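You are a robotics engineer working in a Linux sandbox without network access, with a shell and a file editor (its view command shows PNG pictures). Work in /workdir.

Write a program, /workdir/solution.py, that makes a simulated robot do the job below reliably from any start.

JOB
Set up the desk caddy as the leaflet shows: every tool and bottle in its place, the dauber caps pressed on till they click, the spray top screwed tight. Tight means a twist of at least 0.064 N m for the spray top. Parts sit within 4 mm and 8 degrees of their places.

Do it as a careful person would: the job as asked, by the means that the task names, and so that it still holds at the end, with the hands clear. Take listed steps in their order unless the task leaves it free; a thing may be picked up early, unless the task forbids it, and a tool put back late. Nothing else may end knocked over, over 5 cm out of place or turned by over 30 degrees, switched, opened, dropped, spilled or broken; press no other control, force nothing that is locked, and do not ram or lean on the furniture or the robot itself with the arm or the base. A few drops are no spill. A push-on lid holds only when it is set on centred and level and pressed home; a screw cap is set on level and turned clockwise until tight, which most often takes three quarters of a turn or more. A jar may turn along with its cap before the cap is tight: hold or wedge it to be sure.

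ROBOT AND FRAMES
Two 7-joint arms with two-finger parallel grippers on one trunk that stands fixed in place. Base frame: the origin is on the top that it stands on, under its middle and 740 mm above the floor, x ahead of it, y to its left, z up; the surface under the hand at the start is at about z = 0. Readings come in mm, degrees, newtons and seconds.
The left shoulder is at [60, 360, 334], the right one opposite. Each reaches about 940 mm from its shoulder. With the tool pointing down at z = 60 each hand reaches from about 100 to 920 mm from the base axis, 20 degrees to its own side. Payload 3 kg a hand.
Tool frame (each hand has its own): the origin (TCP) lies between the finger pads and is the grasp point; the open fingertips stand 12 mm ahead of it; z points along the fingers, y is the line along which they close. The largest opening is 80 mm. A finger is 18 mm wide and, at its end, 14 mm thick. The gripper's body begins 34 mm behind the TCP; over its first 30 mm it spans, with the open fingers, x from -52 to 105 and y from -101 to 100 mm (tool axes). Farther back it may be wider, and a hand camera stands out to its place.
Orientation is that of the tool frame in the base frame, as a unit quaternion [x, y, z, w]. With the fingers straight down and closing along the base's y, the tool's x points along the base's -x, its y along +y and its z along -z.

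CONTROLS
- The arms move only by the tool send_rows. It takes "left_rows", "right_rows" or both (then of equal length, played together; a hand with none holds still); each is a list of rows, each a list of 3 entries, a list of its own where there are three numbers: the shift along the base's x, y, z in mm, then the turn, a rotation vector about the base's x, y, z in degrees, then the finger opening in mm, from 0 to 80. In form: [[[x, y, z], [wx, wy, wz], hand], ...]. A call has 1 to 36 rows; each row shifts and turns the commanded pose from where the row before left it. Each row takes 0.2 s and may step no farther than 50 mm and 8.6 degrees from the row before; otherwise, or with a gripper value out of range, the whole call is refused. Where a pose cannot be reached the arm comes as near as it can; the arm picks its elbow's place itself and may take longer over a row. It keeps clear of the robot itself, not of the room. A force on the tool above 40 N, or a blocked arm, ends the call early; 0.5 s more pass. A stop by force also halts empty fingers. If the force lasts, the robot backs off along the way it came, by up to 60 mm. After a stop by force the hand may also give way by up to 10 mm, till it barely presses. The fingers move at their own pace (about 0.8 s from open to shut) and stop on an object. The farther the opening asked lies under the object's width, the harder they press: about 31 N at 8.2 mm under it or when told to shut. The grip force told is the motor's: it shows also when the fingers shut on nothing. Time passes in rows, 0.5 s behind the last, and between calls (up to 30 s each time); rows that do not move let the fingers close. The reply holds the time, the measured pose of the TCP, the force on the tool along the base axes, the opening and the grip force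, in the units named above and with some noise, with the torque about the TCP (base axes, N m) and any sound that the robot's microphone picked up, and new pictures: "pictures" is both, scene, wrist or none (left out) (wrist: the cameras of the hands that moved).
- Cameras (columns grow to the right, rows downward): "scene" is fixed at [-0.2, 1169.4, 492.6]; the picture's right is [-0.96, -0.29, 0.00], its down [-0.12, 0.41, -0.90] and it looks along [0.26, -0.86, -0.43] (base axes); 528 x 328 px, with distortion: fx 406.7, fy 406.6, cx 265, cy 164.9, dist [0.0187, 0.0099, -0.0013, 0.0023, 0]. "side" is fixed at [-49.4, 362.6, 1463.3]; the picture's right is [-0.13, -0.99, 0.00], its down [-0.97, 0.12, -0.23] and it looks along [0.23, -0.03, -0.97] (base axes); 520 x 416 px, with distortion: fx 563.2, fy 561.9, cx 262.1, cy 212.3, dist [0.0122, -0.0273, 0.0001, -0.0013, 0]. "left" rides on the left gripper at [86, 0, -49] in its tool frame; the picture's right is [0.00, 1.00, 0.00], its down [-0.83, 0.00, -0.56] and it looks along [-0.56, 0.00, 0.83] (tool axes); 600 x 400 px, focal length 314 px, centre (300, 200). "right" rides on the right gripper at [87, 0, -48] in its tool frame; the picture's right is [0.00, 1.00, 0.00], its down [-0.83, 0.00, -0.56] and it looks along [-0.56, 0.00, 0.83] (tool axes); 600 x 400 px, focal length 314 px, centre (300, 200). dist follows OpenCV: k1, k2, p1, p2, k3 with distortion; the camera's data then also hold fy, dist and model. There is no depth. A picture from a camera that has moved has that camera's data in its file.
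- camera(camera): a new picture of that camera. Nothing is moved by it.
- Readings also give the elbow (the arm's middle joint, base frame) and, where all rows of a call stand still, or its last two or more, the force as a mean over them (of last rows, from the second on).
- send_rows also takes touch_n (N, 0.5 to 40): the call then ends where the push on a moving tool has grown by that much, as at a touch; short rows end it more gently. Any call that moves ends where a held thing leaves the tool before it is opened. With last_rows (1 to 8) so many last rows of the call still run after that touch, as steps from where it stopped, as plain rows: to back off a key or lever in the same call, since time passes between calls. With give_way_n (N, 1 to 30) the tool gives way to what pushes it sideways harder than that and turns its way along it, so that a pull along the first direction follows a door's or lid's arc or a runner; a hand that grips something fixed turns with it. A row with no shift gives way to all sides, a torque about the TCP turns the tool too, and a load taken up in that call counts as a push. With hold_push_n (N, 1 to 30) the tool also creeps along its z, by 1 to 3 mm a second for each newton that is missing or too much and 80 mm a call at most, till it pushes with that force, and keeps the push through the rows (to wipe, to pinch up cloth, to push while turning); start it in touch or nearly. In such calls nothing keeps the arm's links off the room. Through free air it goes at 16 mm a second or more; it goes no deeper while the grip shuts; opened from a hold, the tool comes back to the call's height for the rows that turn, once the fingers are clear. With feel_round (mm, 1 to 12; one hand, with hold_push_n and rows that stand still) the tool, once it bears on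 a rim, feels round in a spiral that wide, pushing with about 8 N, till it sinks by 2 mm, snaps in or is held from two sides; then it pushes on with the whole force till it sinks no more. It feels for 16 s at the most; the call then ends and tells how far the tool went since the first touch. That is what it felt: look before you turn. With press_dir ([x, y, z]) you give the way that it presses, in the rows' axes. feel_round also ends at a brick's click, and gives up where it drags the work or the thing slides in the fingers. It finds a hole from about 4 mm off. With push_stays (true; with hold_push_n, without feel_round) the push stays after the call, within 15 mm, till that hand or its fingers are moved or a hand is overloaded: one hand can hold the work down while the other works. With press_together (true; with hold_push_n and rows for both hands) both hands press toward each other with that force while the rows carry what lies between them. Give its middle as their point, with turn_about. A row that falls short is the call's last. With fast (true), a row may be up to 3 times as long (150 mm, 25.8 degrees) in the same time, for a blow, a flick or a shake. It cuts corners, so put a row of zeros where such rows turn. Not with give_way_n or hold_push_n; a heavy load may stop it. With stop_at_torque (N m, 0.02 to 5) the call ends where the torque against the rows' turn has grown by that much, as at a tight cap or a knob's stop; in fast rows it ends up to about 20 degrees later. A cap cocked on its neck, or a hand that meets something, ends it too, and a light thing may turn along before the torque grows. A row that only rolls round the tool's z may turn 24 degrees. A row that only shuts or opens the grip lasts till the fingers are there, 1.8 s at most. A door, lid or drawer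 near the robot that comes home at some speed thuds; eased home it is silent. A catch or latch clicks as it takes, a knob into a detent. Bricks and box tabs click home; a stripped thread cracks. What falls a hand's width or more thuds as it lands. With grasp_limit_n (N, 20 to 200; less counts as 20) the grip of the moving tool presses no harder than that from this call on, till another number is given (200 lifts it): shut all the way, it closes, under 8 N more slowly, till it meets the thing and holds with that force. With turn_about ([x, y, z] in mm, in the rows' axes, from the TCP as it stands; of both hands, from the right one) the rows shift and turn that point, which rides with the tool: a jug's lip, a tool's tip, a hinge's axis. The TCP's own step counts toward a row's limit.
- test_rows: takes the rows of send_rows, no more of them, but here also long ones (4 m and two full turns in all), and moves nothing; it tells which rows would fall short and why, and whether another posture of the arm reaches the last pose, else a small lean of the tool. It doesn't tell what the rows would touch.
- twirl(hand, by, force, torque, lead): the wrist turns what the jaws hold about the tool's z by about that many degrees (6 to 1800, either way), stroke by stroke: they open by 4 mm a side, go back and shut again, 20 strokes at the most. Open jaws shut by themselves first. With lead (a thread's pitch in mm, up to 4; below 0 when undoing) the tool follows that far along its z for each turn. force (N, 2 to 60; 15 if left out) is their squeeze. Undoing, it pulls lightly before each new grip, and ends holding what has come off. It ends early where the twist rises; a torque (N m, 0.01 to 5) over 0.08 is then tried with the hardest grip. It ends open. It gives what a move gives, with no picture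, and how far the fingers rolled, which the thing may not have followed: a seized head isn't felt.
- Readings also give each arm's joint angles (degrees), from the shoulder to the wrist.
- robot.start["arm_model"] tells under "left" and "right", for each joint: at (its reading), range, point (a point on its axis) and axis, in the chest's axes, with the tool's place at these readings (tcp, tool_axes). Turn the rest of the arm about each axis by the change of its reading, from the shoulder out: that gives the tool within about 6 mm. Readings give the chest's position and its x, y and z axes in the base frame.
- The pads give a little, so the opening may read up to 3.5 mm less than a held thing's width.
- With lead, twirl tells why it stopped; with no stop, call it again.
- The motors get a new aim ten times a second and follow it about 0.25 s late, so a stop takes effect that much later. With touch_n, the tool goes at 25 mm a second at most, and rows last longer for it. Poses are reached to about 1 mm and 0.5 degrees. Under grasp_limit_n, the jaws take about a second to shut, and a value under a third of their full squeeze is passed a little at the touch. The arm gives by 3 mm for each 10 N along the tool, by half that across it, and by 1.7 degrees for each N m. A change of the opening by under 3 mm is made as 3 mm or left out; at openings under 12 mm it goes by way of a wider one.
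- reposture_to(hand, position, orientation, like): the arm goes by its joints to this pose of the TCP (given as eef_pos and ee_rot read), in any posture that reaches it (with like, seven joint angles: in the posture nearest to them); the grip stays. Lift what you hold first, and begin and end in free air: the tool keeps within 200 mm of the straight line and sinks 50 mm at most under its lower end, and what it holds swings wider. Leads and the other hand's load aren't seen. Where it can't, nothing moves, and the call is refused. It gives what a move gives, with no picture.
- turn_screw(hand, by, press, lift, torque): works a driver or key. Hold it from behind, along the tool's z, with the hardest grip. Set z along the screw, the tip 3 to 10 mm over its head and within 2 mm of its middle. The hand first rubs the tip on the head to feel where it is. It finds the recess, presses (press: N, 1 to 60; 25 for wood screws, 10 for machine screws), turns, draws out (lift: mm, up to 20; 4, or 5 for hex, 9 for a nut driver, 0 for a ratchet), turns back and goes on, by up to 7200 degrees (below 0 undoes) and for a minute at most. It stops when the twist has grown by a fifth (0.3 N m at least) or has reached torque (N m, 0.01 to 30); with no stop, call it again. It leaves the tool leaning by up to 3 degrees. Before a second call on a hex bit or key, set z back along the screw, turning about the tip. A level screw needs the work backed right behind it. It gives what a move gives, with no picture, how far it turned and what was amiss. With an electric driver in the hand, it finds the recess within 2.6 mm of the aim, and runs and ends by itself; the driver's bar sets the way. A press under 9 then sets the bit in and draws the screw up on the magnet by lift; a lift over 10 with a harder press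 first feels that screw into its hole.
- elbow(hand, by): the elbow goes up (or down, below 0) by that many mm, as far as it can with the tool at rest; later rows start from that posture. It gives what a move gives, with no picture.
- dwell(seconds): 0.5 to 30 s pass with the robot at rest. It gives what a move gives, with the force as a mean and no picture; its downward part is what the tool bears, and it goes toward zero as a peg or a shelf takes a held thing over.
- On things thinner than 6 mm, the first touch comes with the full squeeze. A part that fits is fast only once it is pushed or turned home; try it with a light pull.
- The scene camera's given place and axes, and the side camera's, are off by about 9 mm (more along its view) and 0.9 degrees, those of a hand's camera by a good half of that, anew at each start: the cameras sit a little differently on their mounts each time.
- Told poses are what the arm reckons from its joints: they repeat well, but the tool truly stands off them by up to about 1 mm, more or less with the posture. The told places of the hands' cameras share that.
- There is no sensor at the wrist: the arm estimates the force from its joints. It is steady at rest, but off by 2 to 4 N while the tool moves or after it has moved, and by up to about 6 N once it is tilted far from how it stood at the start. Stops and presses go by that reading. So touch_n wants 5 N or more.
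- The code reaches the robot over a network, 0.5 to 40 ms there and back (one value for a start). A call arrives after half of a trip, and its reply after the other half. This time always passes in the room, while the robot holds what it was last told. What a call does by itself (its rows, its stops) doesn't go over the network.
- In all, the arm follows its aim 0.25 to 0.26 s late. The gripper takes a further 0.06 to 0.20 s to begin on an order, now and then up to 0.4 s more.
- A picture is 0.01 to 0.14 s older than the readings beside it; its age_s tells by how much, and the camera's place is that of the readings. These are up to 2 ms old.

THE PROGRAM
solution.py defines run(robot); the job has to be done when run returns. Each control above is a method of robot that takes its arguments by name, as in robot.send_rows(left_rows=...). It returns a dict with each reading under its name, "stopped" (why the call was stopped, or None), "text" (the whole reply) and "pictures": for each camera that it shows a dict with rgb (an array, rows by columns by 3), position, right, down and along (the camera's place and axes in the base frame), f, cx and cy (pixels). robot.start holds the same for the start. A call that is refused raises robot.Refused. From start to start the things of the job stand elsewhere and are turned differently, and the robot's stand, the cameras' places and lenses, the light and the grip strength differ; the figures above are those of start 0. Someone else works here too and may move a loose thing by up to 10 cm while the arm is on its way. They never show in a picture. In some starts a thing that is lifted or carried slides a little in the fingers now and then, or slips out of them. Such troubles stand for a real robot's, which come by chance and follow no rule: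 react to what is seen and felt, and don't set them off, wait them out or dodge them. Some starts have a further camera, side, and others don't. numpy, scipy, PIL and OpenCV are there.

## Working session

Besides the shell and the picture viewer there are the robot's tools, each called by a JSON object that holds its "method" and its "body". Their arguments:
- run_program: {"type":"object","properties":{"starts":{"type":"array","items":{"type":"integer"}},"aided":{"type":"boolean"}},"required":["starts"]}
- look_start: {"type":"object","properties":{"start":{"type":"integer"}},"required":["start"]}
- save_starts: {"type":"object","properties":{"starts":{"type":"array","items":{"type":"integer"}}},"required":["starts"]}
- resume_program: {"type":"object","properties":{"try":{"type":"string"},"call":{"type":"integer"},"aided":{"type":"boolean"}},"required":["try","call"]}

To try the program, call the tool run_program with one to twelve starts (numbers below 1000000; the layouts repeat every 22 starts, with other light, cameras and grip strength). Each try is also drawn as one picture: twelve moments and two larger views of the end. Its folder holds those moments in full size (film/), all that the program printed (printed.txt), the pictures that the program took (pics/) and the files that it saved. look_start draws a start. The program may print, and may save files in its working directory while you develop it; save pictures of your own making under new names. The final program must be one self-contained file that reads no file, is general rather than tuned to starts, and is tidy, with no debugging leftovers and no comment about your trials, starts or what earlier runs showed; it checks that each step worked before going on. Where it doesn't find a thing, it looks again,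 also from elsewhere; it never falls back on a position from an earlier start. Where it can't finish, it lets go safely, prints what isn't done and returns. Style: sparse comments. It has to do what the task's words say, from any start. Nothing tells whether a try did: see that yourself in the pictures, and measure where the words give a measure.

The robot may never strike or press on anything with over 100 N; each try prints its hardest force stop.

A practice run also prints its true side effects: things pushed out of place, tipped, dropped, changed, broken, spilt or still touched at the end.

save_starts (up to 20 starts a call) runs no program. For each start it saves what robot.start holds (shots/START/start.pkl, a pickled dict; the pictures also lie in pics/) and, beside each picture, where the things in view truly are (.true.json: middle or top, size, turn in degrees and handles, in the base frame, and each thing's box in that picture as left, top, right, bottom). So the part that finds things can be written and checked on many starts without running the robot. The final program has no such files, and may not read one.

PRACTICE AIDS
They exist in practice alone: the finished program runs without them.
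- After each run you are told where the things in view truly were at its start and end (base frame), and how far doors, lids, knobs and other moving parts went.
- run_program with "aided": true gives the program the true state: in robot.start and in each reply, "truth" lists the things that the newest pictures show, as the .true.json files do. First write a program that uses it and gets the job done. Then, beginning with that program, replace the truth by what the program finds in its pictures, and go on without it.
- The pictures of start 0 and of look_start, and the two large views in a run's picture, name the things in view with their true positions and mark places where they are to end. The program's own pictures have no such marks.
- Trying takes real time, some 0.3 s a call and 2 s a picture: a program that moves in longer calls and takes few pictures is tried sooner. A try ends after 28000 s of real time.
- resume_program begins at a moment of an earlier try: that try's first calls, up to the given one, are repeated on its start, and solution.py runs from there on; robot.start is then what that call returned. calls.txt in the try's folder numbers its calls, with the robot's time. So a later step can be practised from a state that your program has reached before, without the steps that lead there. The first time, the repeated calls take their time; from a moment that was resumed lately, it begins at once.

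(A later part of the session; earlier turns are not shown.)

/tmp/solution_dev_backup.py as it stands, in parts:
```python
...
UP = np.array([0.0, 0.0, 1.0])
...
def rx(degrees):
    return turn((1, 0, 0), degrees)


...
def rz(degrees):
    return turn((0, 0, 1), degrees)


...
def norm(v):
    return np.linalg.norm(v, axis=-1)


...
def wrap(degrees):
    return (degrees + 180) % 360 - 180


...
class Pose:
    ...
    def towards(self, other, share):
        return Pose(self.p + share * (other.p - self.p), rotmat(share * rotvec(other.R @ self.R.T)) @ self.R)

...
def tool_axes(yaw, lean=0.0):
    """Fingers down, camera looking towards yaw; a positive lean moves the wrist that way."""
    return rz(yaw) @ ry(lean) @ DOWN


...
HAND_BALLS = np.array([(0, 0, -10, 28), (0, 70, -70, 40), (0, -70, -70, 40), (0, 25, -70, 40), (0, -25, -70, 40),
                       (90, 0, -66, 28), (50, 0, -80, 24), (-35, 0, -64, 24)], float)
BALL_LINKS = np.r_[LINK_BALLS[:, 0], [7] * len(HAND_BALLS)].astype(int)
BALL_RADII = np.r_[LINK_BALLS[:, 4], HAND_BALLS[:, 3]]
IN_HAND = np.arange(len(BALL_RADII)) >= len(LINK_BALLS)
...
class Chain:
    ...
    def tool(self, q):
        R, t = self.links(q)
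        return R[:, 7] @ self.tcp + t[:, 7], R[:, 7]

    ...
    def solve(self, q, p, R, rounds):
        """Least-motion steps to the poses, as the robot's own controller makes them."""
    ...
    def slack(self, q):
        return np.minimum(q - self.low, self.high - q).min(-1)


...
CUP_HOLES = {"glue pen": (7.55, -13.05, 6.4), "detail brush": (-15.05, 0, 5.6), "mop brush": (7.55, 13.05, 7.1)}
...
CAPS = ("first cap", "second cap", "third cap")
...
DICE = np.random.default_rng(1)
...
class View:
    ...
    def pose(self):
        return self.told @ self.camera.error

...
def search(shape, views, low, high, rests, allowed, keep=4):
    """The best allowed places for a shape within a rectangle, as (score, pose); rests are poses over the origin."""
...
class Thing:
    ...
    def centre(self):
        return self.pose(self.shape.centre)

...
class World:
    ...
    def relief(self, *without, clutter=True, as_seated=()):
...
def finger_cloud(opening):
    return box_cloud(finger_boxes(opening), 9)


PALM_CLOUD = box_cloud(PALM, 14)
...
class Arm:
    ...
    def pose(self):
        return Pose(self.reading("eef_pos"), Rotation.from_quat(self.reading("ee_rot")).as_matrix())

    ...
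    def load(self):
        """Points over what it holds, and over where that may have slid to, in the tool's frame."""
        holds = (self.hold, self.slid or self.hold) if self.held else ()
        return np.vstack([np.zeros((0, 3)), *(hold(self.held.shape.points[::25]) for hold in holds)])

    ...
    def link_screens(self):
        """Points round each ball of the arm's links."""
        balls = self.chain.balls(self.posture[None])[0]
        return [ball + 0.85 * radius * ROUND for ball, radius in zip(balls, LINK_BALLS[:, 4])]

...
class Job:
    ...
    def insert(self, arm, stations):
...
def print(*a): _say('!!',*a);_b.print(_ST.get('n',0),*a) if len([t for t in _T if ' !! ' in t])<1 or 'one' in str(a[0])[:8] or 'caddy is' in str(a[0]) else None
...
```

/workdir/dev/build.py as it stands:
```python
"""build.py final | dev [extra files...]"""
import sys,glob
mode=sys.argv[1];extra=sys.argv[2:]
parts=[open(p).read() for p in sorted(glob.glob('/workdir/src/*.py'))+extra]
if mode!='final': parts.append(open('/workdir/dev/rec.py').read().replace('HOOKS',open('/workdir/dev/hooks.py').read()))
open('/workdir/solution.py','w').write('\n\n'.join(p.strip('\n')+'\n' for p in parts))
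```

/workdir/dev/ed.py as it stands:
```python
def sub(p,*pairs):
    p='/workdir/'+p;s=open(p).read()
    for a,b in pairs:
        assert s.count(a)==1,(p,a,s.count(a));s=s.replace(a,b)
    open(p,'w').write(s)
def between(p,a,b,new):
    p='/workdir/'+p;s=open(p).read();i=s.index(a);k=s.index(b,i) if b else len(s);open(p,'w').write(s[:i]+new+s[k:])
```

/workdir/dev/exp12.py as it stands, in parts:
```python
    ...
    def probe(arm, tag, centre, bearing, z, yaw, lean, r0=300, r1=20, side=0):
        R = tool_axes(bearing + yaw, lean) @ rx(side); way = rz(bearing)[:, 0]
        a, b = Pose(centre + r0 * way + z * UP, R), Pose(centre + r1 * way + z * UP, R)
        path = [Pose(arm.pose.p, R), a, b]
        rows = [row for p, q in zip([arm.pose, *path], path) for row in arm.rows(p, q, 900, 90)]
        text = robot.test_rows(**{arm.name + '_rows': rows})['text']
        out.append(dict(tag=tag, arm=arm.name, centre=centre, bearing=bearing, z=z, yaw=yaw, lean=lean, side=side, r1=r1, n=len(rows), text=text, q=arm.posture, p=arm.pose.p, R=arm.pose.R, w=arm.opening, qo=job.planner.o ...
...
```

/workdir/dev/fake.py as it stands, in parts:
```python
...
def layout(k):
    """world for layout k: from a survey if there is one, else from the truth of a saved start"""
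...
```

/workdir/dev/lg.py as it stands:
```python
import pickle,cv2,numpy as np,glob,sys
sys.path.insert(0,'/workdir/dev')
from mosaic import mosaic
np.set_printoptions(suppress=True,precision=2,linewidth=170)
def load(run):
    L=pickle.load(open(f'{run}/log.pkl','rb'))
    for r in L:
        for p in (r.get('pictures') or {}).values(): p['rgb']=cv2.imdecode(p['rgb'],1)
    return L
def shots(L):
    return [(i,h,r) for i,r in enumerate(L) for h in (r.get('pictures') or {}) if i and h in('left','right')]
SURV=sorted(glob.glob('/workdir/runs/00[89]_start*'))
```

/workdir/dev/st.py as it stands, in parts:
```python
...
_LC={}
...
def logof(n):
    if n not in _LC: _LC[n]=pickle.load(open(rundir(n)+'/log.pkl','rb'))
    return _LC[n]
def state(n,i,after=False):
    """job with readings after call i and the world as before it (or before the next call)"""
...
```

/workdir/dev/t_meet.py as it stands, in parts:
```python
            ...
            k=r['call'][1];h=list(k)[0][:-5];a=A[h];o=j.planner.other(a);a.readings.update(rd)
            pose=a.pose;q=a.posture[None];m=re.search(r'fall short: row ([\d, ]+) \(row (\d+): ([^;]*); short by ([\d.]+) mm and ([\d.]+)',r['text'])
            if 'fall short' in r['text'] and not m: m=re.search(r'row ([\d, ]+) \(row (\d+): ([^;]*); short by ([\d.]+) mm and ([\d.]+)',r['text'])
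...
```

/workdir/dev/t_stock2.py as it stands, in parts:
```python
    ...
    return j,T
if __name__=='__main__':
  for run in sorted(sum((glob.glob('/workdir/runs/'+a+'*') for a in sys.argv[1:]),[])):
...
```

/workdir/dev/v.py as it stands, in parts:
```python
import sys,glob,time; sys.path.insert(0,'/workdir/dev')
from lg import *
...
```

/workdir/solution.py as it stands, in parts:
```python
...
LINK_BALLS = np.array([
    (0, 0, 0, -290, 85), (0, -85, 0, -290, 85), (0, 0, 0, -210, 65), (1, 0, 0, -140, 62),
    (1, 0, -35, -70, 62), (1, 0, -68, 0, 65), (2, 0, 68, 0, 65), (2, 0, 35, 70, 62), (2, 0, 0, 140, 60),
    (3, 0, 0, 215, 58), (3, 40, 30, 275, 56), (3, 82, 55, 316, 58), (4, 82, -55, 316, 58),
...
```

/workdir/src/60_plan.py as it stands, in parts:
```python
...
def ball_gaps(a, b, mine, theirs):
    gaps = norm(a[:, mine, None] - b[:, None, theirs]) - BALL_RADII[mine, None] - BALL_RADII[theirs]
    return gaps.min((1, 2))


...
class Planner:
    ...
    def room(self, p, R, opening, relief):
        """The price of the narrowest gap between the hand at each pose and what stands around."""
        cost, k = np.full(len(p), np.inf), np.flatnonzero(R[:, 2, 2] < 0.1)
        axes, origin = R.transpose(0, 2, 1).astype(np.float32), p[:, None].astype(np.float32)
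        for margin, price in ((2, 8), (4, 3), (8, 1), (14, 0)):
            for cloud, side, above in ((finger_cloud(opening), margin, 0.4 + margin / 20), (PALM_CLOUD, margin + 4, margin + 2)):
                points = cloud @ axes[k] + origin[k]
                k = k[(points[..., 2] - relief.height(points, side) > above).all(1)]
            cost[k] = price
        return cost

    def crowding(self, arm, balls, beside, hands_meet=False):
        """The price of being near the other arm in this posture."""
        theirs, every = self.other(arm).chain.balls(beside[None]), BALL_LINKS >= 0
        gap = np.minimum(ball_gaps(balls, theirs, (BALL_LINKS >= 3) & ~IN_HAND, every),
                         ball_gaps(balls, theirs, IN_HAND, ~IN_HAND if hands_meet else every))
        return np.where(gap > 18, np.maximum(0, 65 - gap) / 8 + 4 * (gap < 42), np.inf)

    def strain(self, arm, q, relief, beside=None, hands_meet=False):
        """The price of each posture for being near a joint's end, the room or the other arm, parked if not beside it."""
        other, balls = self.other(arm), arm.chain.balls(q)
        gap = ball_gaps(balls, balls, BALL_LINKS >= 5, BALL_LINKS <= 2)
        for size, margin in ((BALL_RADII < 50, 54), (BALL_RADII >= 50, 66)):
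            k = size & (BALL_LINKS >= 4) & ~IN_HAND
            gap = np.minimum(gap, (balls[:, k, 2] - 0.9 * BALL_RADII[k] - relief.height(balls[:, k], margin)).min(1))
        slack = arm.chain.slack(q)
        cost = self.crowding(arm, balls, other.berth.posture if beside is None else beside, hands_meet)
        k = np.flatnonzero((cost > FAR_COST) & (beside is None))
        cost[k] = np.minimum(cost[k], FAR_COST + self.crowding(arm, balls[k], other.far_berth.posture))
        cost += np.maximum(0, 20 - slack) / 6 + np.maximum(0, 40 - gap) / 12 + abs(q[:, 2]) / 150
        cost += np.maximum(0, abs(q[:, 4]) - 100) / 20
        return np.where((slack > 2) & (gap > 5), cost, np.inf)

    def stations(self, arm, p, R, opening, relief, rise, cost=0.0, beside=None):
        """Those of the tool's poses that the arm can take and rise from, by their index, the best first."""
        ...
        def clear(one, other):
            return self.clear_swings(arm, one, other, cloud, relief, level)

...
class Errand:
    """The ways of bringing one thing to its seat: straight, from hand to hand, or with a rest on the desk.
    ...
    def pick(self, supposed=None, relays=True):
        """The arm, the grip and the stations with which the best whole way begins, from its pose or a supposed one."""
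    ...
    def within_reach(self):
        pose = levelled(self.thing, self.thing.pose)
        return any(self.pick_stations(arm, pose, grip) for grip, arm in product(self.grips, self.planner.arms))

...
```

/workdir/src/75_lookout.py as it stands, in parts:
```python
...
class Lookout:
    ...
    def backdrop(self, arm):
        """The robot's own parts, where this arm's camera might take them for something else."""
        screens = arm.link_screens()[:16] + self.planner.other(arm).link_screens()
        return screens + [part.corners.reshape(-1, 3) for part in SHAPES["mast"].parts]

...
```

{"method": "run_program", "body": {"starts": [0], "aided": true}}

```text
start 0: the program ran to its end; ended at 47 s after 237 calls; force stops 0; side effects: none; picture: runs/035_start0/film.png
truly, at the start (base frame, mm): desk caddy middle [320.0, 344.0, 15.0], turned -91.0 degrees; spotted cup middle [456.0, 462.0, 39.0], turned -85.0 degrees; dome brush middle [184.0, 210.0, 28.0], turned -17.0 degrees; caddy divider middle [444.0, 296.0, 44.0], turned -86.0 degrees; pocket ruler middle [256.0, 636.0, 16.0], turned 176.0 degrees; paper creaser middle [345.0, 639.0, 17.0], turned 176.0 degrees; black dauber middle [443.0, -27.0, 39.0], turned 28.0 degrees; teal dauber middle [500.0, 126.0, 39.0], turned -143.0 degrees; pink dauber middle [519.0, 32.0, 39.0], turned -134.0 degrees; spritz bottle middle [530.0, -115.0, 40.0], turned -2.0 degrees; mini mister middle [437.0, 168.0, 41.0], turned -65.0 degrees; stamp scrubber middle [340.0, 137.0, 31.0], turned 5.0 degrees; mop brush middle [211.0, 632.0, 20.0], turned 176.0 degrees; glue pen middle [302.0, 646.0, 20.0], turned 176.0 degrees; detail brush middle [389.0, 629.0, 19.0], turned 176.0 degrees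; dauber cap middle [159.0, 444.0, 10.0], turned 11.0 degrees
truly, at the end (base frame, mm): desk caddy middle [320.0, 344.0, 15.0], turned -91.0 degrees; spotted cup middle [456.0, 462.0, 39.0], turned -85.0 degrees; dome brush middle [184.0, 210.0, 28.0], turned -17.0 degrees; caddy divider middle [444.0, 296.0, 44.0], turned -86.0 degrees; pocket ruler middle [256.0, 636.0, 16.0], turned 176.0 degrees; paper creaser middle [345.0, 639.0, 17.0], turned 176.0 degrees; black dauber middle [443.0, -27.0, 39.0], turned 28.0 degrees; teal dauber middle [500.0, 126.0, 39.0], turned -143.0 degrees; pink dauber middle [519.0, 32.0, 39.0], turned -134.0 degrees; spritz bottle middle [530.0, -115.0, 40.0], turned -2.0 degrees; mini mister middle [437.0, 168.0, 41.0], turned -65.0 degrees; stamp scrubber middle [340.0, 137.0, 31.0], turned 5.0 degrees; mop brush middle [211.0, 632.0, 20.0], turned 176.0 degrees; glue pen middle [302.0, 646.0, 20.0], turned 176.0 degrees; detail brush middle [389.0, 629.0, 19.0], turned 176.0 degrees; dauber cap middle [159.0, 444.0, 10.0], turned 11.0 degrees
right True [ 50.4  -2.3   9.3 121.6   0.2  60.7 104.3]
right True [ 50.1  -2.2   9.3 121.4   0.5  60.9 -75.6]
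right True [ 42.3 -30.7   1.5 149.2   1.   61.5  43.2]
left True [-2.000e-01 -3.370e+01  3.000e-01  1.514e+02  2.000e-01  6.220e+01
  1.000e-01]
left True [   3.2  -33.8   -2.9  151.5   -1.9   62.2 -178.2]
219
right hand would fall short: row 3 (row 3: the arm would meet the other arm; short by 245.0 mm and 0.0 degrees; no clear posture reaches the last pose from here)
```

```bash
cd /workdir && export OMP_NUM_THREADS=1 && python dev/build.py dev && cat > dev/t_probe.py <<'EOF'
import sys,re; sys.path.insert(0,'/workdir/dev')
from v import *
out=pickle.load(open(sorted(glob.glob('/workdir/runs/035*/probe.pkl'))[-1],'rb'))
for o in out:
    m=re.search(r'\(row (\d+): ([^;]*); short by ([\d.]+) mm and ([\d.]+)',o['text'])
    o['r']=None
    if m and int(m[1])==o['n']: o['r']=o['r1']+float(m[3])
    o['why']=(m[2].replace('the arm would meet the ','')[:12],int(m[1]),o['n']) if m else None
    R=tool_axes(o['bearing']+o['yaw'],o['lean']);o['Rt']=R
    if o['r']:
        o['pose']=Pose(o['centre']+o['r']*rz(o['bearing'])[:,0]+o['z']*UP,R)
        c=o['pose'](np.vstack([PALM_CLOUD,finger_cloud(round(o['w']))]));o['rad']=norm((c-o['centre'])[:,:2]).min()
if __name__=='__main__':
  from itertools import groupby
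  for key,g in groupby(sorted(out,key=lambda o:(o['tag'],o['w'],o['yaw'],o['bearing'],o['z'] if o['tag']!='mast' else 0)),lambda o:(o['tag'],o['w'],o['yaw'],o['bearing'],o['z'] if o['tag']!='mast' else 0)):
    print(key,' '.join(f"{o['lean'] if o['tag']!='mast' else o['z']}:"+(f"{o['r']:.0f}/{o['rad']:.0f}{o['why'][0][0]}" if o['r'] else str(o['why'] and o['why'][0][:3])) for o in g))
EOF
python dev/t_probe.py
```

```text
('mast', 30.0, 0, -45, 0) 14:joi 60:joi 120:joi 200:joi 280:23/7r 360:34/0r 450:11/7r
('mast', 30.0, 0, 0, 0) 14:141/30r 60:121/11r 120:109/6r 200:91/5r 280:73/2r 360:56/5r 450:36/2r
('mast', 30.0, 0, 30, 0) 14:147/36r 60:126/16r 120:117/8r 200:103/6r 280:80/5r 360:None 450:None
('mast', 30.0, 90, -45, 0) 14:joi 60:joi 120:joi 200:rob 280:64/3r 360:None 450:None
('mast', 30.0, 90, 0, 0) 14:146/44r 60:123/21r 120:106/4r 200:87/1r 280:70/5r 360:53/5r 450:33/1r
('mast', 30.0, 90, 30, 0) 14:146/44r 60:134/32r 120:126/24r 200:92/4r 280:71/4r 360:46/2r 450:None
('own', 30.0, -45, 0, 18) -45:232/91r -30:214/87r -15:192/85r 0:170/90r 8:162/94r 15:182/119j 22:179/120j 30:159/108j 45:132/95r
('own', 30.0, -20, 0, 18) -45:joi -30:217/86r -15:215/92r 0:212/105j 8:201/102r 15:195/106r 22:191/112j 30:162/96j 45:137/96r
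('own', 30.0, 0, 0, 18) -45:rob -30:joi -15:226/96r 0:212/101j 8:201/100r 15:189/98r 22:192/113j 30:165/100j 45:135/98r
('own', 30.0, 20, 0, 18) -45:rob -30:rob -15:220/97r 0:207/100r 8:198/100r 15:188/99r 22:191/112j 30:163/97j 45:137/96r
('own', 30.0, 45, 0, 18) -45:joi -30:226/98r -15:202/94r 0:172/92r 8:174/104j 15:181/118j 22:159/102j 30:156/105j 45:134/97r
('own', 30.0, 150, 0, 18) -45:115/89r -30:157/127r -15:191/148r 0:160/106r 8:joi 15:rob 22:rob 30:rob 45:rob
('own', 30.0, 180, 0, 18) -45:107/93r -30:148/124j -15:206/167j 0:154/102r 8:271/208r 15:the 22:rob 30:rob 45:rob
('ped', 30.0, -30, -45, 14) -45:oth -30:rob -15:rob 0:205/109r 15:180/99o 30:160/98r 45:138/98r 60:115/89r
('ped', 30.0, 0, -45, 14) -45:rob -30:300/160r -15:229/99r 0:214/103r 15:192/101r 30:164/99r 45:138/101r 60:110/96r
('ped', 30.0, 0, -45, 150) -45:rob -30:265/125o -15:214/84o 0:189/78o 15:161/71o 30:134/69o 45:119/82r 60:118/104r
('ped', 30.0, 15, -45, 14) -45:rob -30:242/105o -15:226/98r 0:213/103r 15:192/101r 30:166/99r 45:140/100r 60:112/93r
('ped', 30.0, 30, -45, 14) -45:rob -30:221/108o -15:204/98r 0:195/100r 15:182/101r 30:161/99r 45:140/100r 60:115/89r
('ped', 30.0, 60, -45, 14) -45:rob -30:223/96r -15:205/88r 0:192/91r 15:179/94r 30:167/93r 45:156/93r 60:144/94r
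('ped', 30.0, 90, -45, 14) -45:joi -30:204/102r -15:207/105r 0:208/106r 15:205/103r 30:204/102r 45:202/100r 60:199/99r
('ped', 30.0, 90, -45, 150) -45:179/78o -30:183/81o -15:183/81o 0:180/78o 15:176/74o 30:179/77o 45:166/65o 60:162/63t
('ped', 30.0, 120, -45, 14) -45:185/117r -30:169/94o -15:180/95r 0:192/91r 15:207/90r 30:223/96r 45:232/101r 60:251/117t
('ped', 30.0, 150, -45, 14) -45:116/90r -30:145/115o -15:147/104r 0:157/103r 15:179/97r 30:215/106o 45:253/125o 60:oth
('ped', 30.0, 180, -45, 14) -45:110/96r -30:128/104r -15:144/105r 0:157/105r 15:186/114r 30:243/155o 45:300/203r 60:oth
('ped', 30.0, 180, -45, 150) -45:119/105r -30:118/94r -15:118/79o 0:143/91o 15:199/127o 30:236/148o 45:296/199o 60:oth
('ped', 80.0, -30, -45, 14) 0:205/109r 45:138/98r
('ped', 80.0, 0, -45, 14) 0:214/103r 45:138/101r
('ped', 80.0, 15, -45, 14) 0:213/103r 45:140/100r
('ped', 80.0, 30, -45, 14) 0:195/100r 45:140/100r
('ped', 80.0, 60, -45, 14) 0:192/91r 45:156/93r
('ped', 80.0, 90, -45, 14) 0:208/106r 45:202/100r
('ped', 80.0, 120, -45, 14) 0:192/91r 45:232/101r
('ped', 80.0, 150, -45, 14) 0:157/103r 45:253/125o
('ped', 80.0, 180, -45, 14) 0:157/105r 45:300/203r
```

```bash
cd /workdir && export OMP_NUM_THREADS=1 && cat > dev/t_probe2.py <<'EOF'
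import sys; sys.path.insert(0,'/workdir/dev')
from t_probe import *
from scipy.optimize import least_squares
np.set_printoptions(suppress=True,precision=0,linewidth=200)
D=[o for o in out if o['r'] and o['tag']!='mast' and o['why'][0][0]=='r' and o['w']==30 and o['z']<100 and o['rad']<110]
def balls(x):
    return np.array([(0,0,-10,x[0]),(x[1],x[2],x[3],x[4]),(x[1],-x[2],x[3],x[4]),(x[1],x[2]/3,x[3],x[4]),(x[1],-x[2]/3,x[3],x[4]),(x[5],0,x[6],x[7]),(x[8],0,x[9],x[10])])
def gaps(B,x,o):
    c=o['pose'](B[:,:3])-o['centre'];return norm(c[:,:2])-B[:,3]+x[11]*c[:,2]
x0=np.array([28,0,70,-70,40,90,-66,28,-35,-64,24,0.])
print(np.array([gaps(HAND_BALLS,x0,o).min() for o in D]))
r=least_squares(lambda x:np.r_[[gaps(balls(x),x,o).min()-95 for o in D],(x-x0)*np.r_[[.1]*11,5]],x0);print(balls(r.x),r.x[11]);print(r.fun[:len(D)])
for o,f in zip(D,r.fun):
    if abs(f)>3: print(o['tag'],o['yaw'],o['lean'],round(f),gaps(balls(r.x),r.x,o).argmin())
from fake import *
W,arms,P=layout(0);a=arms[0]
for o in out:
    if o['tag']=='own' and o['r']:
        q=o['q'][None];p0=Pose(o['p'],o['R']);p1=Pose(o['p'],o['Rt']);p2=Pose(o['centre']+300*rz(o['bearing'])[:,0]+o['z']*UP,o['Rt'])
        for A,B in ((p0,p1),(p1,p2),(p2,o['pose'])):
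            for s in np.linspace(0,1,15): x=A.towards(B,s);q,ok=a.chain.solve(q,x.p[None],x.R[None],4)
        b=a.chain.balls(q)[0];G=norm(b[:,None]-b)-BALL_RADII[:,None]-BALL_RADII;G[~((BALL_LINKS>=5)[:,None]&(BALL_LINKS<=2))]=999;G[IN_HAND]=999
        print(o['yaw'],o['lean'],o['why'][0][0],round(o['r']),'hand %.0f'%(gaps(balls(r.x),r.x,o).min()-95),'self %.0f'%G.min(),*np.unravel_index(G.argmin(),G.shape),ok[0],q[0],'slack %.0f'%a.chain.slack(q)[0])
EOF
python dev/t_probe2.py
```

```text
[ 97.  96.  94.  91.  93.  91. 100. 100.  98.  95.  96.  92.  97.  97.  98.  96.  98.  95. 105.  97.  96.  97. 100. 103. 103.  98.  98.  98.  96.  98. 101. 103. 107.  95.  96.  95.  89. 105. 103.
  98.  94. 105.  96.  98.  98.  96.  99. 105. 107.  94.  93.  91.  90.  99.  98.  98.  97.  93.  91.  95. 101. 104.  93. 114. 104.  92.  95. 108. 102.  95.  90.  92.  93.  86.  95.  93.  99.]
[[  0.   0. -10.  28.]
 [ -0.  71. -77.  59.]
 [ -0. -71. -77.  59.]
 [ -0.  24. -77.  59.]
 [ -0. -24. -77.  59.]
 [ 88.   0. -56.  44.]
 [-21.   0. -58.  55.]] 0.1802672632708017
[ -1.  -0.  -1.  -4.  -3.  -4.   2.   4.   3.   0.  -0.  -2.  -3.   0.   3.   2.   3.   1.   3.  -3.  -2.  -0.   3.   6.   4.  -1.  -1.  -1.  -3.  -1.   0.  -0.  10.   1.   1.   1.  -2.   2.   2.
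  -1.   1.   6.  -1.  -2.   1.  -2.  -2.   3.   2.  -4.  -2.  -3.  -5.   1.   2.   3.   2.  -2. -11.  -4.   6.   9.  -2.  11.   5.  -5.   1.   3.  -0.  -5.  -7.  -4.  -1.  -4.  -4.   1.   2.]
ped 0 30 -4 5
ped 0 60 -4 5
ped 15 0 4 5
ped 30 -15 -3 5
ped 30 15 3 5
ped 60 -15 -3 1
ped 60 30 3 1
ped 60 45 6 1
ped 60 60 4 1
ped -30 0 10 5
ped 150 -15 6 6
own 0 -15 -4 5
own 0 15 -3 5
own 0 45 -5 5
own -20 -30 -11 5
own -20 -15 -4 5
own -20 8 6 5
own -20 15 9 5
own 45 -30 11 1
own 45 -15 5 1
own 45 0 -5 1
own -45 -15 -5 2
own -45 0 -7 2
own -45 8 -4 2
own 180 -45 -4 6
own 180 0 -4 6
0 -15 r 226 hand -4 self 34 20 3 False [  0.  29.  -0. 174.  -0. -33.   0.] slack 0
0 0 j 212 hand -2 self 67 15 8 False [  0.  12.  -1. 174.  -0. -16.   0.] slack 0
0 8 r 201 hand -2 self 67 15 8 False [  0.   9.  -0. 174.  -1.  -3.   0.] slack 0
0 15 r 189 hand -3 self 67 15 8 False [ -0.   8.   0. 174.  -0.   7.   0.] slack 0
0 22 j 192 hand 11 self 67 15 8 False [ -0.  10.   0. 174.  -0.  18.   0.] slack 0
0 30 j 165 hand -2 self 68 15 8 True [ -0.  10.   0. 174.  -0.  26.   0.] slack 0
0 45 r 135 hand -5 self 83 15 8 True [ -0.  16.   0. 168.  -0.  41.   0.] slack 6
20 -15 r 220 hand 1 self 38 20 4 False [-140.  -33.  149.  174.  -11.  -33.   44.] slack 0
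20 0 r 207 hand 2 self 67 15 8 False [  9.  12. -11. 174.  -8. -16.  26.] slack 0
20 8 r 198 hand 3 self 65 20 4 False [-22.  10.  26. 174.  20.  -4.   3.] slack 0
20 15 r 188 hand 2 self 60 19 3 False [-12.   9.  17. 174.  31.   7.  -6.] slack 0
20 22 j 191 hand 15 self 67 15 8 False [ -6.  10.   6. 174.  22.  18.  -2.] slack 0
20 30 j 163 hand -0 self 67 15 8 False [ -5.  10.   3. 174.  20.  26.  -2.] slack 0
20 45 r 137 hand -2 self 82 15 8 True [ -4.  16.  -2. 169.  15.  41.  -2.] slack 5
-20 -30 r 217 hand -11 self -27 19 2 False [ 115.  -54. -151.  174.   -4.  -33.  -67.] slack 0
-20 -15 r 215 hand -4 self 28 19 3 False [ 140.  -34. -150.  174.   10.  -33.  -44.] slack 0
-20 0 j 212 hand 7 self 67 15 8 False [ -7.  13.   9. 174.   7. -16. -25.] slack 0
-20 8 r 201 hand 6 self 67 15 8 False [ 21.  10. -25. 174. -21.  -3.  -3.] slack 0
-20 15 r 195 hand 9 self 67 15 8 False [ 10.   9. -15. 174. -29.   8.   4.] slack 0
-20 22 j 191 hand 15 self 67 15 8 False [  5.  10.  -6. 174. -23.  18.   2.] slack 0
-20 30 j 162 hand -1 self 67 15 8 False [  4.  10.  -2. 174. -20.  26.   2.] slack 0
-20 45 r 137 hand -2 self 82 15 8 True [  4.  16.   3. 168. -16.  41.   3.] slack 6
45 -30 r 226 hand 11 self 27 20 4 False [-92. -51. 134. 174.  -7. -33. 104.] slack 0
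45 -15 r 202 hand 5 self 34 20 4 False [-112.  -38.  129.  174.  -23.  -33.   89.] slack 0
45 0 r 172 hand -5 self 67 15 8 False [ 30.   5. -33. 174. -10. -17.  51.] slack 0
45 8 j 174 hand 7 self -2 19 4 False [-50.  18.  58. 174.  52. -12.   0.] slack 0
45 15 j 181 hand 18 self 4 19 4 False [-17.  11.  27. 174.  68.   8. -14.] slack 0
45 22 j 159 hand 3 self 25 19 4 False [-10.   9.  14. 174.  59.  17. -11.] slack 0
45 30 j 156 hand 7 self 40 19 3 False [ -9.  10.   5. 174.  46.  26.  -6.] slack 0
45 45 r 134 hand 1 self 63 18 6 True [ -9.  16.  -5. 170.  36.  41.  -6.] slack 4
-45 -45 r 232 hand 3 self -24 19 2 False [  66.  -63. -135.  174.    7.  -27. -129.] slack 0
-45 -30 r 214 hand -0 self -0 19 2 False [  89.  -51. -135.  174.    6.  -33. -106.] slack 0
-45 -15 r 192 hand -5 self 16 19 3 False [ 111.  -39. -130.  174.   22.  -33.  -90.] slack 0
-45 0 r 170 hand -7 self 67 15 8 False [-29.   4.  31. 174.   7. -16. -49.] slack 0
-45 8 r 162 hand -4 self 39 20 6 False [ 55.  21. -62. 174. -56. -15.   4.] slack 0
-45 15 j 182 hand 19 self 67 15 8 False [ 16.  11. -26. 174. -68.   8.  14.] slack 0
-45 22 j 179 hand 22 self 67 15 8 False [  9.  10. -12. 174. -54.  18.   7.] slack 0
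-45 30 j 159 hand 10 self 67 15 8 False [  8.  10.  -4. 174. -46.  26.   6.] slack 0
-45 45 r 132 hand -1 self 77 15 8 True [  8.  16.   6. 171. -36.  41.   7.] slack 3
180 -45 r 107 hand -4 self 70 15 8 True [   4.   15.   -3.  173.    2.   37. -181.] slack 1
180 -30 j 148 hand 22 self 67 15 8 False [   4.    9.   -3.  174.    2.   24. -181.] slack 0
180 -15 j 206 hand 65 self 67 15 8 False [   3.   10.   -2.  174.    4.    9. -183.] slack 0
180 0 r 154 hand -4 self 67 15 8 False [  -8.  -11.    5.  174.  -10.   -9. -174.] slack 0
180 8 r 271 hand 105 self 58 20 3 False [   1.   20.   -1.  174.   -1.  -25. -179.] slack 0
150 -45 r 115 hand 1 self 72 15 8 True [  10.   15.    1.  172.  -22.   38. -176.] slack 2
150 -30 r 157 hand 30 self 67 15 8 False [  10.   10.   -7.  174.  -29.   25. -177.] slack 0
150 -15 r 191 hand 50 self 67 15 8 False [  19.   10.  -24.  174.  -40.    7. -175.] slack 0
150 0 r 160 hand 2 self 67 15 8 False [   3.   -5.   -3.  174.   -0.  -12. -209.] slack 0
```

```bash
cd /workdir && export OMP_NUM_THREADS=1 && cat > /tmp/e1.py <<'EOF'
import sys; sys.path.insert(0,'/workdir/dev')
from ed import *
sub('/workdir/src/10_kin.py',("""    (0, 0, 0, -290, 85), (0, -85, 0, -290, 85), (0, 0, 0, -210, 65), (1, 0, 0, -140, 62),
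""","""    (0, 0, 0, -304, 80), (0, -85, 0, -290, 85), (0, 0, 0, -260, 80), (0, 0, 0, -216, 77), (1, 0, 0, -140, 62),
"""))
sub('/workdir/src/75_lookout.py',("link_screens()[:16]","link_screens()[:17]"))
sub('/workdir/src/60_plan.py',
("gap = ball_gaps(balls, balls, BALL_LINKS >= 5, BALL_LINKS <= 2)\n","gap = ball_gaps(balls, balls, BALL_LINKS >= 5, BALL_LINKS <= 2) - 12\n"),
("np.maximum(0, 65 - gap) / 8 + 4 * (gap < 42)","np.maximum(0, 65 - gap) / 8 + 8 * (gap < 42)"),
("cost += np.maximum(0, 20 - slack) / 6 + np.maximum(0, 40 - gap) / 12 + abs(q[:, 2]) / 150\n        cost += np.maximum(0, abs(q[:, 4]) - 100) / 20",
 "cost += np.maximum(0, 20 - slack) / 6 + np.maximum(0, 40 - gap) / 12 + np.maximum(0, 15 - gap) / 2\n        cost += abs(q[:, 2]) / 150 + np.maximum(0, abs(q[:, 4]) - 100) / 20"),
("0.4 + margin / 20","0.3 + margin / 20"))
EOF
python /tmp/e1.py && python dev/build.py dev && cat > dev/t_pinch.py <<'EOF'
import sys; sys.path.insert(0,'/workdir/dev')
from st import *
import st
np.set_printoptions(suppress=True,precision=0,linewidth=200)
def pinches(P,t,side,N=6000):
    W=P.world;u=DICE.uniform(-1,1,(N,5));R=tool_axes(180*u[:,0],60*u[:,1])@rx(side*u[:,2])
    top=t.pose(t.shape.corners)[:,2].max()
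    tip=t.centre*(1,1,0)+UP*(top*(.45+.25*u[:,3:4]))+R[:,:,0]*7*u[:,4:5]
    p=tip-R[:,:,2]*10
    rel=W.relief(t)
    for a in P.arms:
        S=[(round(float(s.cost),1),int(180*u[i,0]),int(60*u[i,1]),int(side*u[i,2]),int(s.tool.p[2])) for i,s in P.stations(a,p,R,44,rel,30).items()]
        if S: print('   ',side,a.name,len(S),sorted(S)[:3])
def first(n):
    L=logof(n);i=next(i for i,x in enumerate(L) if x.get('world') and x['world']['things']['divider'][0]);j=state(n,i);st._LC.clear();return j
if __name__=='__main__':
  for n in ('034_start286','034_start287','031_start224','031_start228','034_start278','034_start281','034_start282','034_start283'):
    j=first(n);W=j.world;P=j.planner
    for name in (*CAPS,'spray top'):
        t=W[name]
        if t.pose is not None and (norm(t.centre[:2]-(60,360))<215 or not Errand(P,t).within_reach()):
            pk=Errand(P,t).pick();print(n,name,t.centre,'regular',pk.arm and (pk.arm.name,round(pk.cost,1),round(pk.stations[0].cost,1)))
            pinches(P,t,0);pinches(P,t,12)
EOF
time python dev/t_pinch.py
```

```text
034_start278 [191. 340.  11.]
    left 0 []
    right 0 []
    left 9 [((6.0), 170, -11, 5, 22, -118), ((7.3), 163, -11, 7, 23, -120), ((7.6), -175, -14, -3, 18, -118), ((8.5), 153, -15, 4, 20, -119)]
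    right 4 [((13.2), 143, -15, -4, 21, -50), ((14.6), -175, -14, -3, 18, -29), ((19.6), 178, -17, -2, 22, -46), ((19.8), 175, -18, 0, 22, -47)]
034_start282 [174. 257.  11.]
    left 2 [((7.5), 0, 9, -6, 18, 114), ((9.3), 7, 6, -8, 22, 115)]
    right 1 [((11.9), 1, 15, -10, 24, 21)]
    left 71 [((3.7), 150, -10, 1, 20, -119), ((4.2), 160, -10, 3, 19, -116), ((4.6), -1, 7, -11, 22, 120), ((4.6), 152, -11, -4, 20, -120)]
    right 61 [((7.6), 150, -10, 1, 20, 10), ((8.3), 151, -14, 6, 21, 15), ((8.4), 160, -10, 3, 19, 11), ((8.8), 108, -12, 1, 20, 6)]
034_start283 [182. 476.  11.]
    left 37 [((4.5), -162, -7, -7, 22, -121), ((5.3), 5, 2, 10, 20, -125), ((5.6), 10, 9, 9, 20, -123), ((6.1), 1, -6, 10, 22, -134)]
    right 0 []
    left 150 [((3.8), -171, -4, -1, 16, -129), ((4.0), -146, 0, -7, 20, -140), ((4.4), -129, -10, 6, 20, 122), ((4.5), -167, -13, -1, 20, 124)]
    right 0 []
034_start281 [180. 276.  10.]
    left 8 [((7.5), 11, 16, 2, 19, 119), ((8.8), 8, 17, 0, 18, 118), ((8.9), -176, -8, 1, 17, -121), ((9.1), 5, 15, -2, 18, 119)]
    right 2 [((16.4), 122, -16, 0, 19, 13), ((16.6), 127, -14, 4, 17, 10)]
    left 14 [((6.2), 163, -10, 1, 18, -114), ((6.7), 146, -13, -1, 15, -119), ((7.1), 11, 17, 0, 19, 119), ((7.2), -172, -8, 4, 18, -118)]
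    right 10 [((10.6), 163, -10, 1, 18, 10), ((10.9), 162, -2, 4, 17, 1), ((11.4), 146, -13, -1, 15, 14), ((11.8), 129, -14, 4, 18, 10)]
4 third cap [ 341. -154.   10.]
    left 0 []
    right 0 []
4 spray top [190. 201.  11.]
    left 39 [((6.7), -119, -2, 2, 21, -138), ((6.9), 78, -2, 4, 21, -143), ((7.0), 99, 0, 6, 21, -146), ((7.0), 129, 1, 6, 17, -141)]
    right 33 [((5.0), 99, 0, 6, 21, -7), ((5.0), 120, 3, 3, 16, -6), ((5.0), 129, 1, 6, 17, -7), ((6.0), 94, 1, 8, 19, -11)]
8 spray top [460. -39.  11.]
    left 63 [((1.0), -130, -2, 0, 16, 3), ((1.0), -52, 0, -2, 15, -3), ((1.0), -45, 0, 0, 15, 0), ((1.0), 52, 0, 4, 20, 0)]
    right 63 [((1.0), -52, 0, -2, 15, 1), ((1.0), -45, 0, 0, 15, 0), ((1.0), 52, 0, 4, 20, -7), ((1.0), 56, -2, 0, 22, 3)]
19 scrubber [639. 270.  31.]
    left 0 []
    right 0 []Traceback (most recent call last):
  File "/tmp/e1.py", line 3, in <module>
    sub('/workdir/src/10_kin.py',("""    (0, 0, 0, -290, 85), (0, -85, 0, -290, 85), (0, 0, 0, -210, 65), (1, 0, 0, -140, 62),
    ~~~^^^^^^^^^^^^^^^^^^^^^^^^^^^^^^^^^^^^^^^^^^^^^^^^^^^^^^^^^^^^^^^^^^^^^^^^^^^^^^^^^^^^^^^^^^^^^^^^^^^^^^^^^^^^^^^^^^^^^^^
    ""","""    (0, 0, 0, -304, 80), (0, -85, 0, -290, 85), (0, 0, 0, -260, 80), (0, 0, 0, -216, 77), (1, 0, 0, -140, 62),
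    ^^^^^^^^^^^^^^^^^^^^^^^^^^^^^^^^^^^^^^^^^^^^^^^^^^^^^^^^^^^^^^^^^^^^^^^^^^^^^^^^^^^^^^^^^^^^^^^^^^^^^^^^^^^^^^^^^^^^^
    """))
    ^^^^^
  File "/workdir/dev/ed.py", line 2, in sub
    p='/workdir/'+p;s=open(p).read()
                      ~~~~^^^
FileNotFoundError: [Errno 2] No such file or directory: '/workdir//workdir/src/10_kin.py'

real	0m9.530s
user	0m8.703s
sys	0m0.615s
```

```bash
cd /workdir && export OMP_NUM_THREADS=1 && cat dev/ed.py && sed -i "s#'/workdir/src/#'src/#g" /tmp/e1.py && python /tmp/e1.py && python dev/build.py dev && cat > dev/t_pinch.py <<'EOF'
import sys; sys.path.insert(0,'/workdir/dev')
from st import *
import st
np.set_printoptions(suppress=True,precision=0,linewidth=200)
def pinches(P,t,side,N=6000):
    W=P.world;u=DICE.uniform(-1,1,(N,5));R=tool_axes(180*u[:,0],60*u[:,1])@rx(side*u[:,2])
    top=t.pose(t.shape.corners)[:,2].max()
    tip=t.centre*(1,1,0)+UP*(top*(.45+.25*u[:,3:4]))+R[:,:,0]*7*u[:,4:5]
    p=tip-R[:,:,2]*10
    rel=W.relief(t)
    for a in P.arms:
        S=[(round(float(s.cost),1),int(180*u[i,0]),int(60*u[i,1]),int(side*u[i,2]),int(s.tool.p[2])) for i,s in P.stations(a,p,R,44,rel,30).items()]
        if S: print('   ',side,a.name,len(S),sorted(S)[:3])
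def first(n):
    L=logof(n);i=next(i for i,x in enumerate(L) if x.get('world') and x['world']['things']['divider'][0]);j=state(n,i);st._LC.clear();return j
if __name__=='__main__':
  for n in ('034_start286','034_start287','031_start224','031_start228','034_start278','034_start281','034_start282','034_start283'):
    j=first(n);W=j.world;P=j.planner
    for name in (*CAPS,'spray top'):
        t=W[name]
        if t.pose is not None and (norm(t.centre[:2]-(60,360))<215 or not Errand(P,t).within_reach()):
            pk=Errand(P,t).pick();print(n,name,t.centre,'regular',pk.arm and (pk.arm.name,round(pk.cost,1),round(pk.stations[0].cost,1)))
            pinches(P,t,0);pinches(P,t,12)
EOF
time python dev/t_pinch.py 2>&1 | sed 's/np.float64//g'
```

```text
def sub(p,*pairs):
    p='/workdir/'+p;s=open(p).read()
    for a,b in pairs:
        assert s.count(a)==1,(p,a,s.count(a));s=s.replace(a,b)
    open(p,'w').write(s)
def between(p,a,b,new):
    p='/workdir/'+p;s=open(p).read();i=s.index(a);k=s.index(b,i) if b else len(s);open(p,'w').write(s[:i]+new+s[k:])
034_start286 third cap [159. 444.  10.] regular ('left', (20.0), (12.1))
    0 left 9 [(10.9, -137, -17, 0, 17), (11.8, -138, -16, 0, 16), (13.0, -141, -16, 0, 19)]
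    12 left 5 [(10.1, 38, 49, 10, 23), (12.1, -132, -13, -1, 20), (13.4, -135, -16, 2, 16)]
034_start286 spray top [386.  83.  11.] regular None
    0 left 275 [(0.6, 79, -22, 0, 22), (1.0, -98, 11, 0, 24), (1.0, -97, 14, 0, 17)]
    0 right 275 [(0.0, 79, -22, 0, 22), (1.0, 72, -21, 0, 25), (1.0, 72, -17, 0, 25)]
    12 left 250 [(0.1, -93, 15, -3, 24), (0.1, -90, 6, -9, 27), (0.1, -88, 13, -9, 25)]
    12 right 250 [(0.0, 78, -11, 3, 25), (0.0, 81, -21, 1, 19), (0.0, 81, -15, 5, 23)]
034_start287 third cap [182. 311.  10.] regular ('left', (20.5), (12.7))
    0 left 5 [(12.5, -174, -15, 0, 19), (18.0, 168, -14, 0, 14), (18.8, 167, -15, 0, 20)]
    0 right 2 [(17.0, -174, -15, 0, 19), (22.0, 168, -14, 0, 14)]
    12 left 3 [(12.2, -173, -12, 3, 21), (12.4, 177, -11, 0, 20), (19.1, 148, -17, -6, 22)]
034_start287 spray top [432.  91.  11.] regular None
    0 left 518 [(0.1, -162, 20, 0, 24), (0.2, -178, 20, 0, 23), (0.2, -174, 20, 0, 25)]
    0 right 520 [(0.1, -178, 20, 0, 23), (0.1, -174, 20, 0, 25), (0.1, -173, 22, 0, 24)]
    12 left 341 [(0.1, -172, 19, 2, 26), (0.2, -177, 21, 0, 26), (0.2, -173, 21, 0, 24)]
    12 right 342 [(0.1, -177, 21, 0, 26), (0.1, -173, 21, 0, 24), (0.1, -172, 19, 2, 26)]
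031_start224 third cap [ 341. -154.   10.] regular None
031_start224 spray top [190. 200.  11.] regular None
    0 left 266 [(4.0, 78, -6, 0, 27), (4.5, 105, 0, 0, 26), (4.6, 115, 0, 0, 26)]
    0 right 283 [(2.8, 105, 0, 0, 26), (2.9, 78, -6, 0, 27), (3.0, 94, -7, 0, 27)]
    12 left 192 [(4.3, 109, -3, 1, 26), (4.5, 105, -3, 10, 27), (4.7, 76, -3, -1, 27)]
    12 right 220 [(1.4, 105, -3, 10, 27), (1.7, 109, -3, 1, 26), (3.0, 88, -6, -1, 23)]
031_start228 second cap [ 354. -464.   10.] regular None
031_start228 spray top [459. -38.  11.] regular None
    0 left 323 [(1.0, -133, -4, 0, 21), (1.0, -130, 0, 0, 24), (1.0, -127, -3, 0, 24)]
    0 right 323 [(1.0, -133, -4, 0, 21), (1.0, -50, 0, 0, 21), (1.0, -50, 3, 0, 19)]
    12 left 190 [(1.0, -134, -2, -2, 22), (1.0, -130, -1, 3, 23), (1.0, -52, -1, -3, 20)]
    12 right 190 [(1.0, -134, -2, -2, 22), (1.0, -52, -1, -3, 20), (1.0, -49, -3, -5, 25)]
034_start278 spray top [191. 340.  11.] regular None
    0 left 28 [(8.1, -178, -16, 0, 24), (9.1, -162, -17, 0, 22), (9.2, -168, -17, 0, 22)]
    0 right 24 [(16.3, -178, -16, 0, 24), (16.8, 165, -17, 0, 25), (17.0, 142, -18, 0, 25)]
    12 left 23 [(10.4, -168, -17, 3, 24), (10.5, -169, -16, -2, 24), (10.5, -166, -16, 0, 23)]
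    12 right 17 [(16.9, -169, -16, -2, 24), (16.9, -161, -14, -2, 25), (17.0, 144, -12, -6, 26)]
034_start281 third cap [180. 276.  10.] regular ('left', (20.3), (14.4))
    0 left 2 [(14.8, 114, -13, 0, 17), (16.5, 113, -11, 0, 22)]
    0 right 5 [(18.4, 118, -6, 0, 19), (22.4, 113, -11, 0, 22), (22.6, 114, -13, 0, 17)]
    12 left 2 [(13.6, 117, -13, -5, 20), (19.7, 117, -3, 5, 16)]
    12 right 3 [(22.2, 117, -13, -5, 20), (22.9, 114, -8, 3, 17), (23.4, 117, -3, 5, 16)]
034_start281 spray top [562.  48.  11.] regular None
    0 left 653 [(0.0, 39, -8, 0, 22), (0.0, 42, -8, 0, 14), (0.0, 42, -5, 0, 20)]
    0 right 650 [(0.0, 37, -13, 0, 23), (0.0, 37, -10, 0, 15), (0.0, 38, -13, 0, 27)]
    12 left 483 [(0.0, 40, -4, -1, 16), (0.0, 44, -10, -5, 25), (0.0, 47, -8, -4, 19)]
    12 right 476 [(0.0, 30, -25, -3, 23), (0.0, 31, -25, -1, 19), (0.0, 36, -9, -5, 18)]
034_start282 spray top [174. 257.  11.] regular None
    0 left 169 [(4.4, 153, -12, 0, 23), (4.8, 159, -10, 0, 23), (4.8, 163, -12, 0, 26)]
    0 right 279 [(2.7, 109, -25, 0, 25), (3.5, 104, -29, 0, 25), (3.8, 107, -26, 0, 28)]
    12 left 118 [(5.2, 150, -10, -2, 24), (5.2, 162, -10, -5, 26), (5.5, 135, -11, 4, 24)]
    12 right 185 [(3.7, 162, -14, 6, 23), (5.8, 116, -17, 0, 22), (5.8, 136, -19, 3, 26)]
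034_start283 second cap [160. 243.  10.] regular ('left', (7.2), (5.4))
    0 left 147 [(4.0, -94, 45, 0, 17), (4.1, -92, 45, 0, 22), (4.3, -97, 45, 0, 21)]
    0 right 283 [(2.5, 146, -24, 0, 18), (2.7, 143, -22, 0, 19), (2.8, 141, -18, 0, 20)]
    12 left 93 [(3.3, -99, 45, 8, 20), (4.0, -107, 40, 11, 23), (4.5, -94, 42, 2, 20)]
    12 right 151 [(1.5, 153, -24, 4, 18), (2.2, 145, -27, 5, 19), (2.3, 157, -26, 8, 20)]
034_start283 spray top [182. 476.  11.] regular None
    0 left 399 [(3.3, -159, -9, 0, 18), (3.4, -160, -11, 0, 22), (3.5, -158, -11, 0, 20)]
    12 left 296 [(3.5, -156, -6, -10, 26), (3.6, -161, -9, -4, 19), (3.6, -154, -10, 0, 25)]
real	1m3.023s
user	0m58.938s
sys	0m3.394s
```

```bash
cd /workdir && export OMP_NUM_THREADS=1 && cat dev/sb.py | head -40; cat > /tmp/cy.py <<'EOF'
import sys; sys.path.insert(0,'/workdir/dev')
from st import *
import st
for run in sorted(glob.glob('/workdir/runs/03[0134]*')):
    n=run.split('/')[-1]
    try: L=logof(n)
    except FileNotFoundError: continue
    T={};out=[];last=None
    for i,x in enumerate(L):
        for t in x.get('truth') or []: T[t['name']]=t
        w=x.get('world')
        if w and w['things']['cup'][1]=='caddy' and any(t['name']=='spotted cup' for t in x.get('truth') or []):
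            k=sum(w['things'][m][1]=='cup' for m in CUP_HOLES);d=round(wrap(T['spotted cup']['yaw']-T['desk caddy']['yaw']))
            if (k,d)!=last: out.append(f'{k}:{d}');last=(k,d)
    print(n,*out);st._LC.clear()
EOF
python /tmp/cy.py
```

```text
"""sb.py prefix : setbacks of each try, each with the step before it"""
import sys,glob,re
for run in sorted(glob.glob('/workdir/runs/'+sys.argv[1]+'*')):
    out=[];step='';n=0;last=None
    for l in open(run+'/trace.txt'):
        m=re.match(r'(\d+) t(\d+) (.*)',l)
        if not m:
            if 'Error' in l and 'dev cap' not in l: out.append(l.strip()[:100])
            continue
        t=re.sub(r'\s+',' ',m[3]);last=m
        if m[3].startswith('!!'):
            key=t[3:70]
            if out and out[-1].endswith(key) or (out and out[-1].rstrip('+').endswith(key)): out[-1]+='+'
            else: out.append(f'{m[1]} {key}')
        elif 'odd' in t and 'snap' not in t: out.append(f'{m[1]} {t[:90]}')
        elif re.match('shove|set_aside|abandon',m[3]): out.append(f'{m[1]} {t[:40]}')
    print(run[-3:],f'L{int(run.split("start")[1])%22} t{last[2]}:',' | '.join(out))
030_start49 0:-117 0:-120 1:-120 1:-118 1:-117 1:-116
030_start59
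030_start64 0:-83 0:-84 0:-86 0:-88 0:-89
031_start220
031_start221
031_start222 0:1 0:0 1:0 1:1
031_start223
031_start224
031_start225
031_start226 0:0 0:-1
031_start227 0:0 0:1
031_start228
031_start229
031_start230 0:0 0:1 0:2 1:2
031_start231 0:0
033_start254
033_start255
034_start276 0:0 1:0 2:0
034_start277
034_start278 0:0 1:0 2:0
034_start279
034_start280 0:0 0:2 1:2 1:20 1:18 2:18 2:16 3:16
034_start281 0:0 1:0 2:0
034_start282 0:-1 1:-1 1:-2 2:-2 3:-2
034_start283 0:0 1:0 2:0 2:-1 3:-1
034_start284 0:0 1:0 2:0 3:0
034_start285 0:0 0:-1 1:-1 2:-1 3:-1
034_start286 0:1 1:1 1:2 2:2
034_start287 0:0
```

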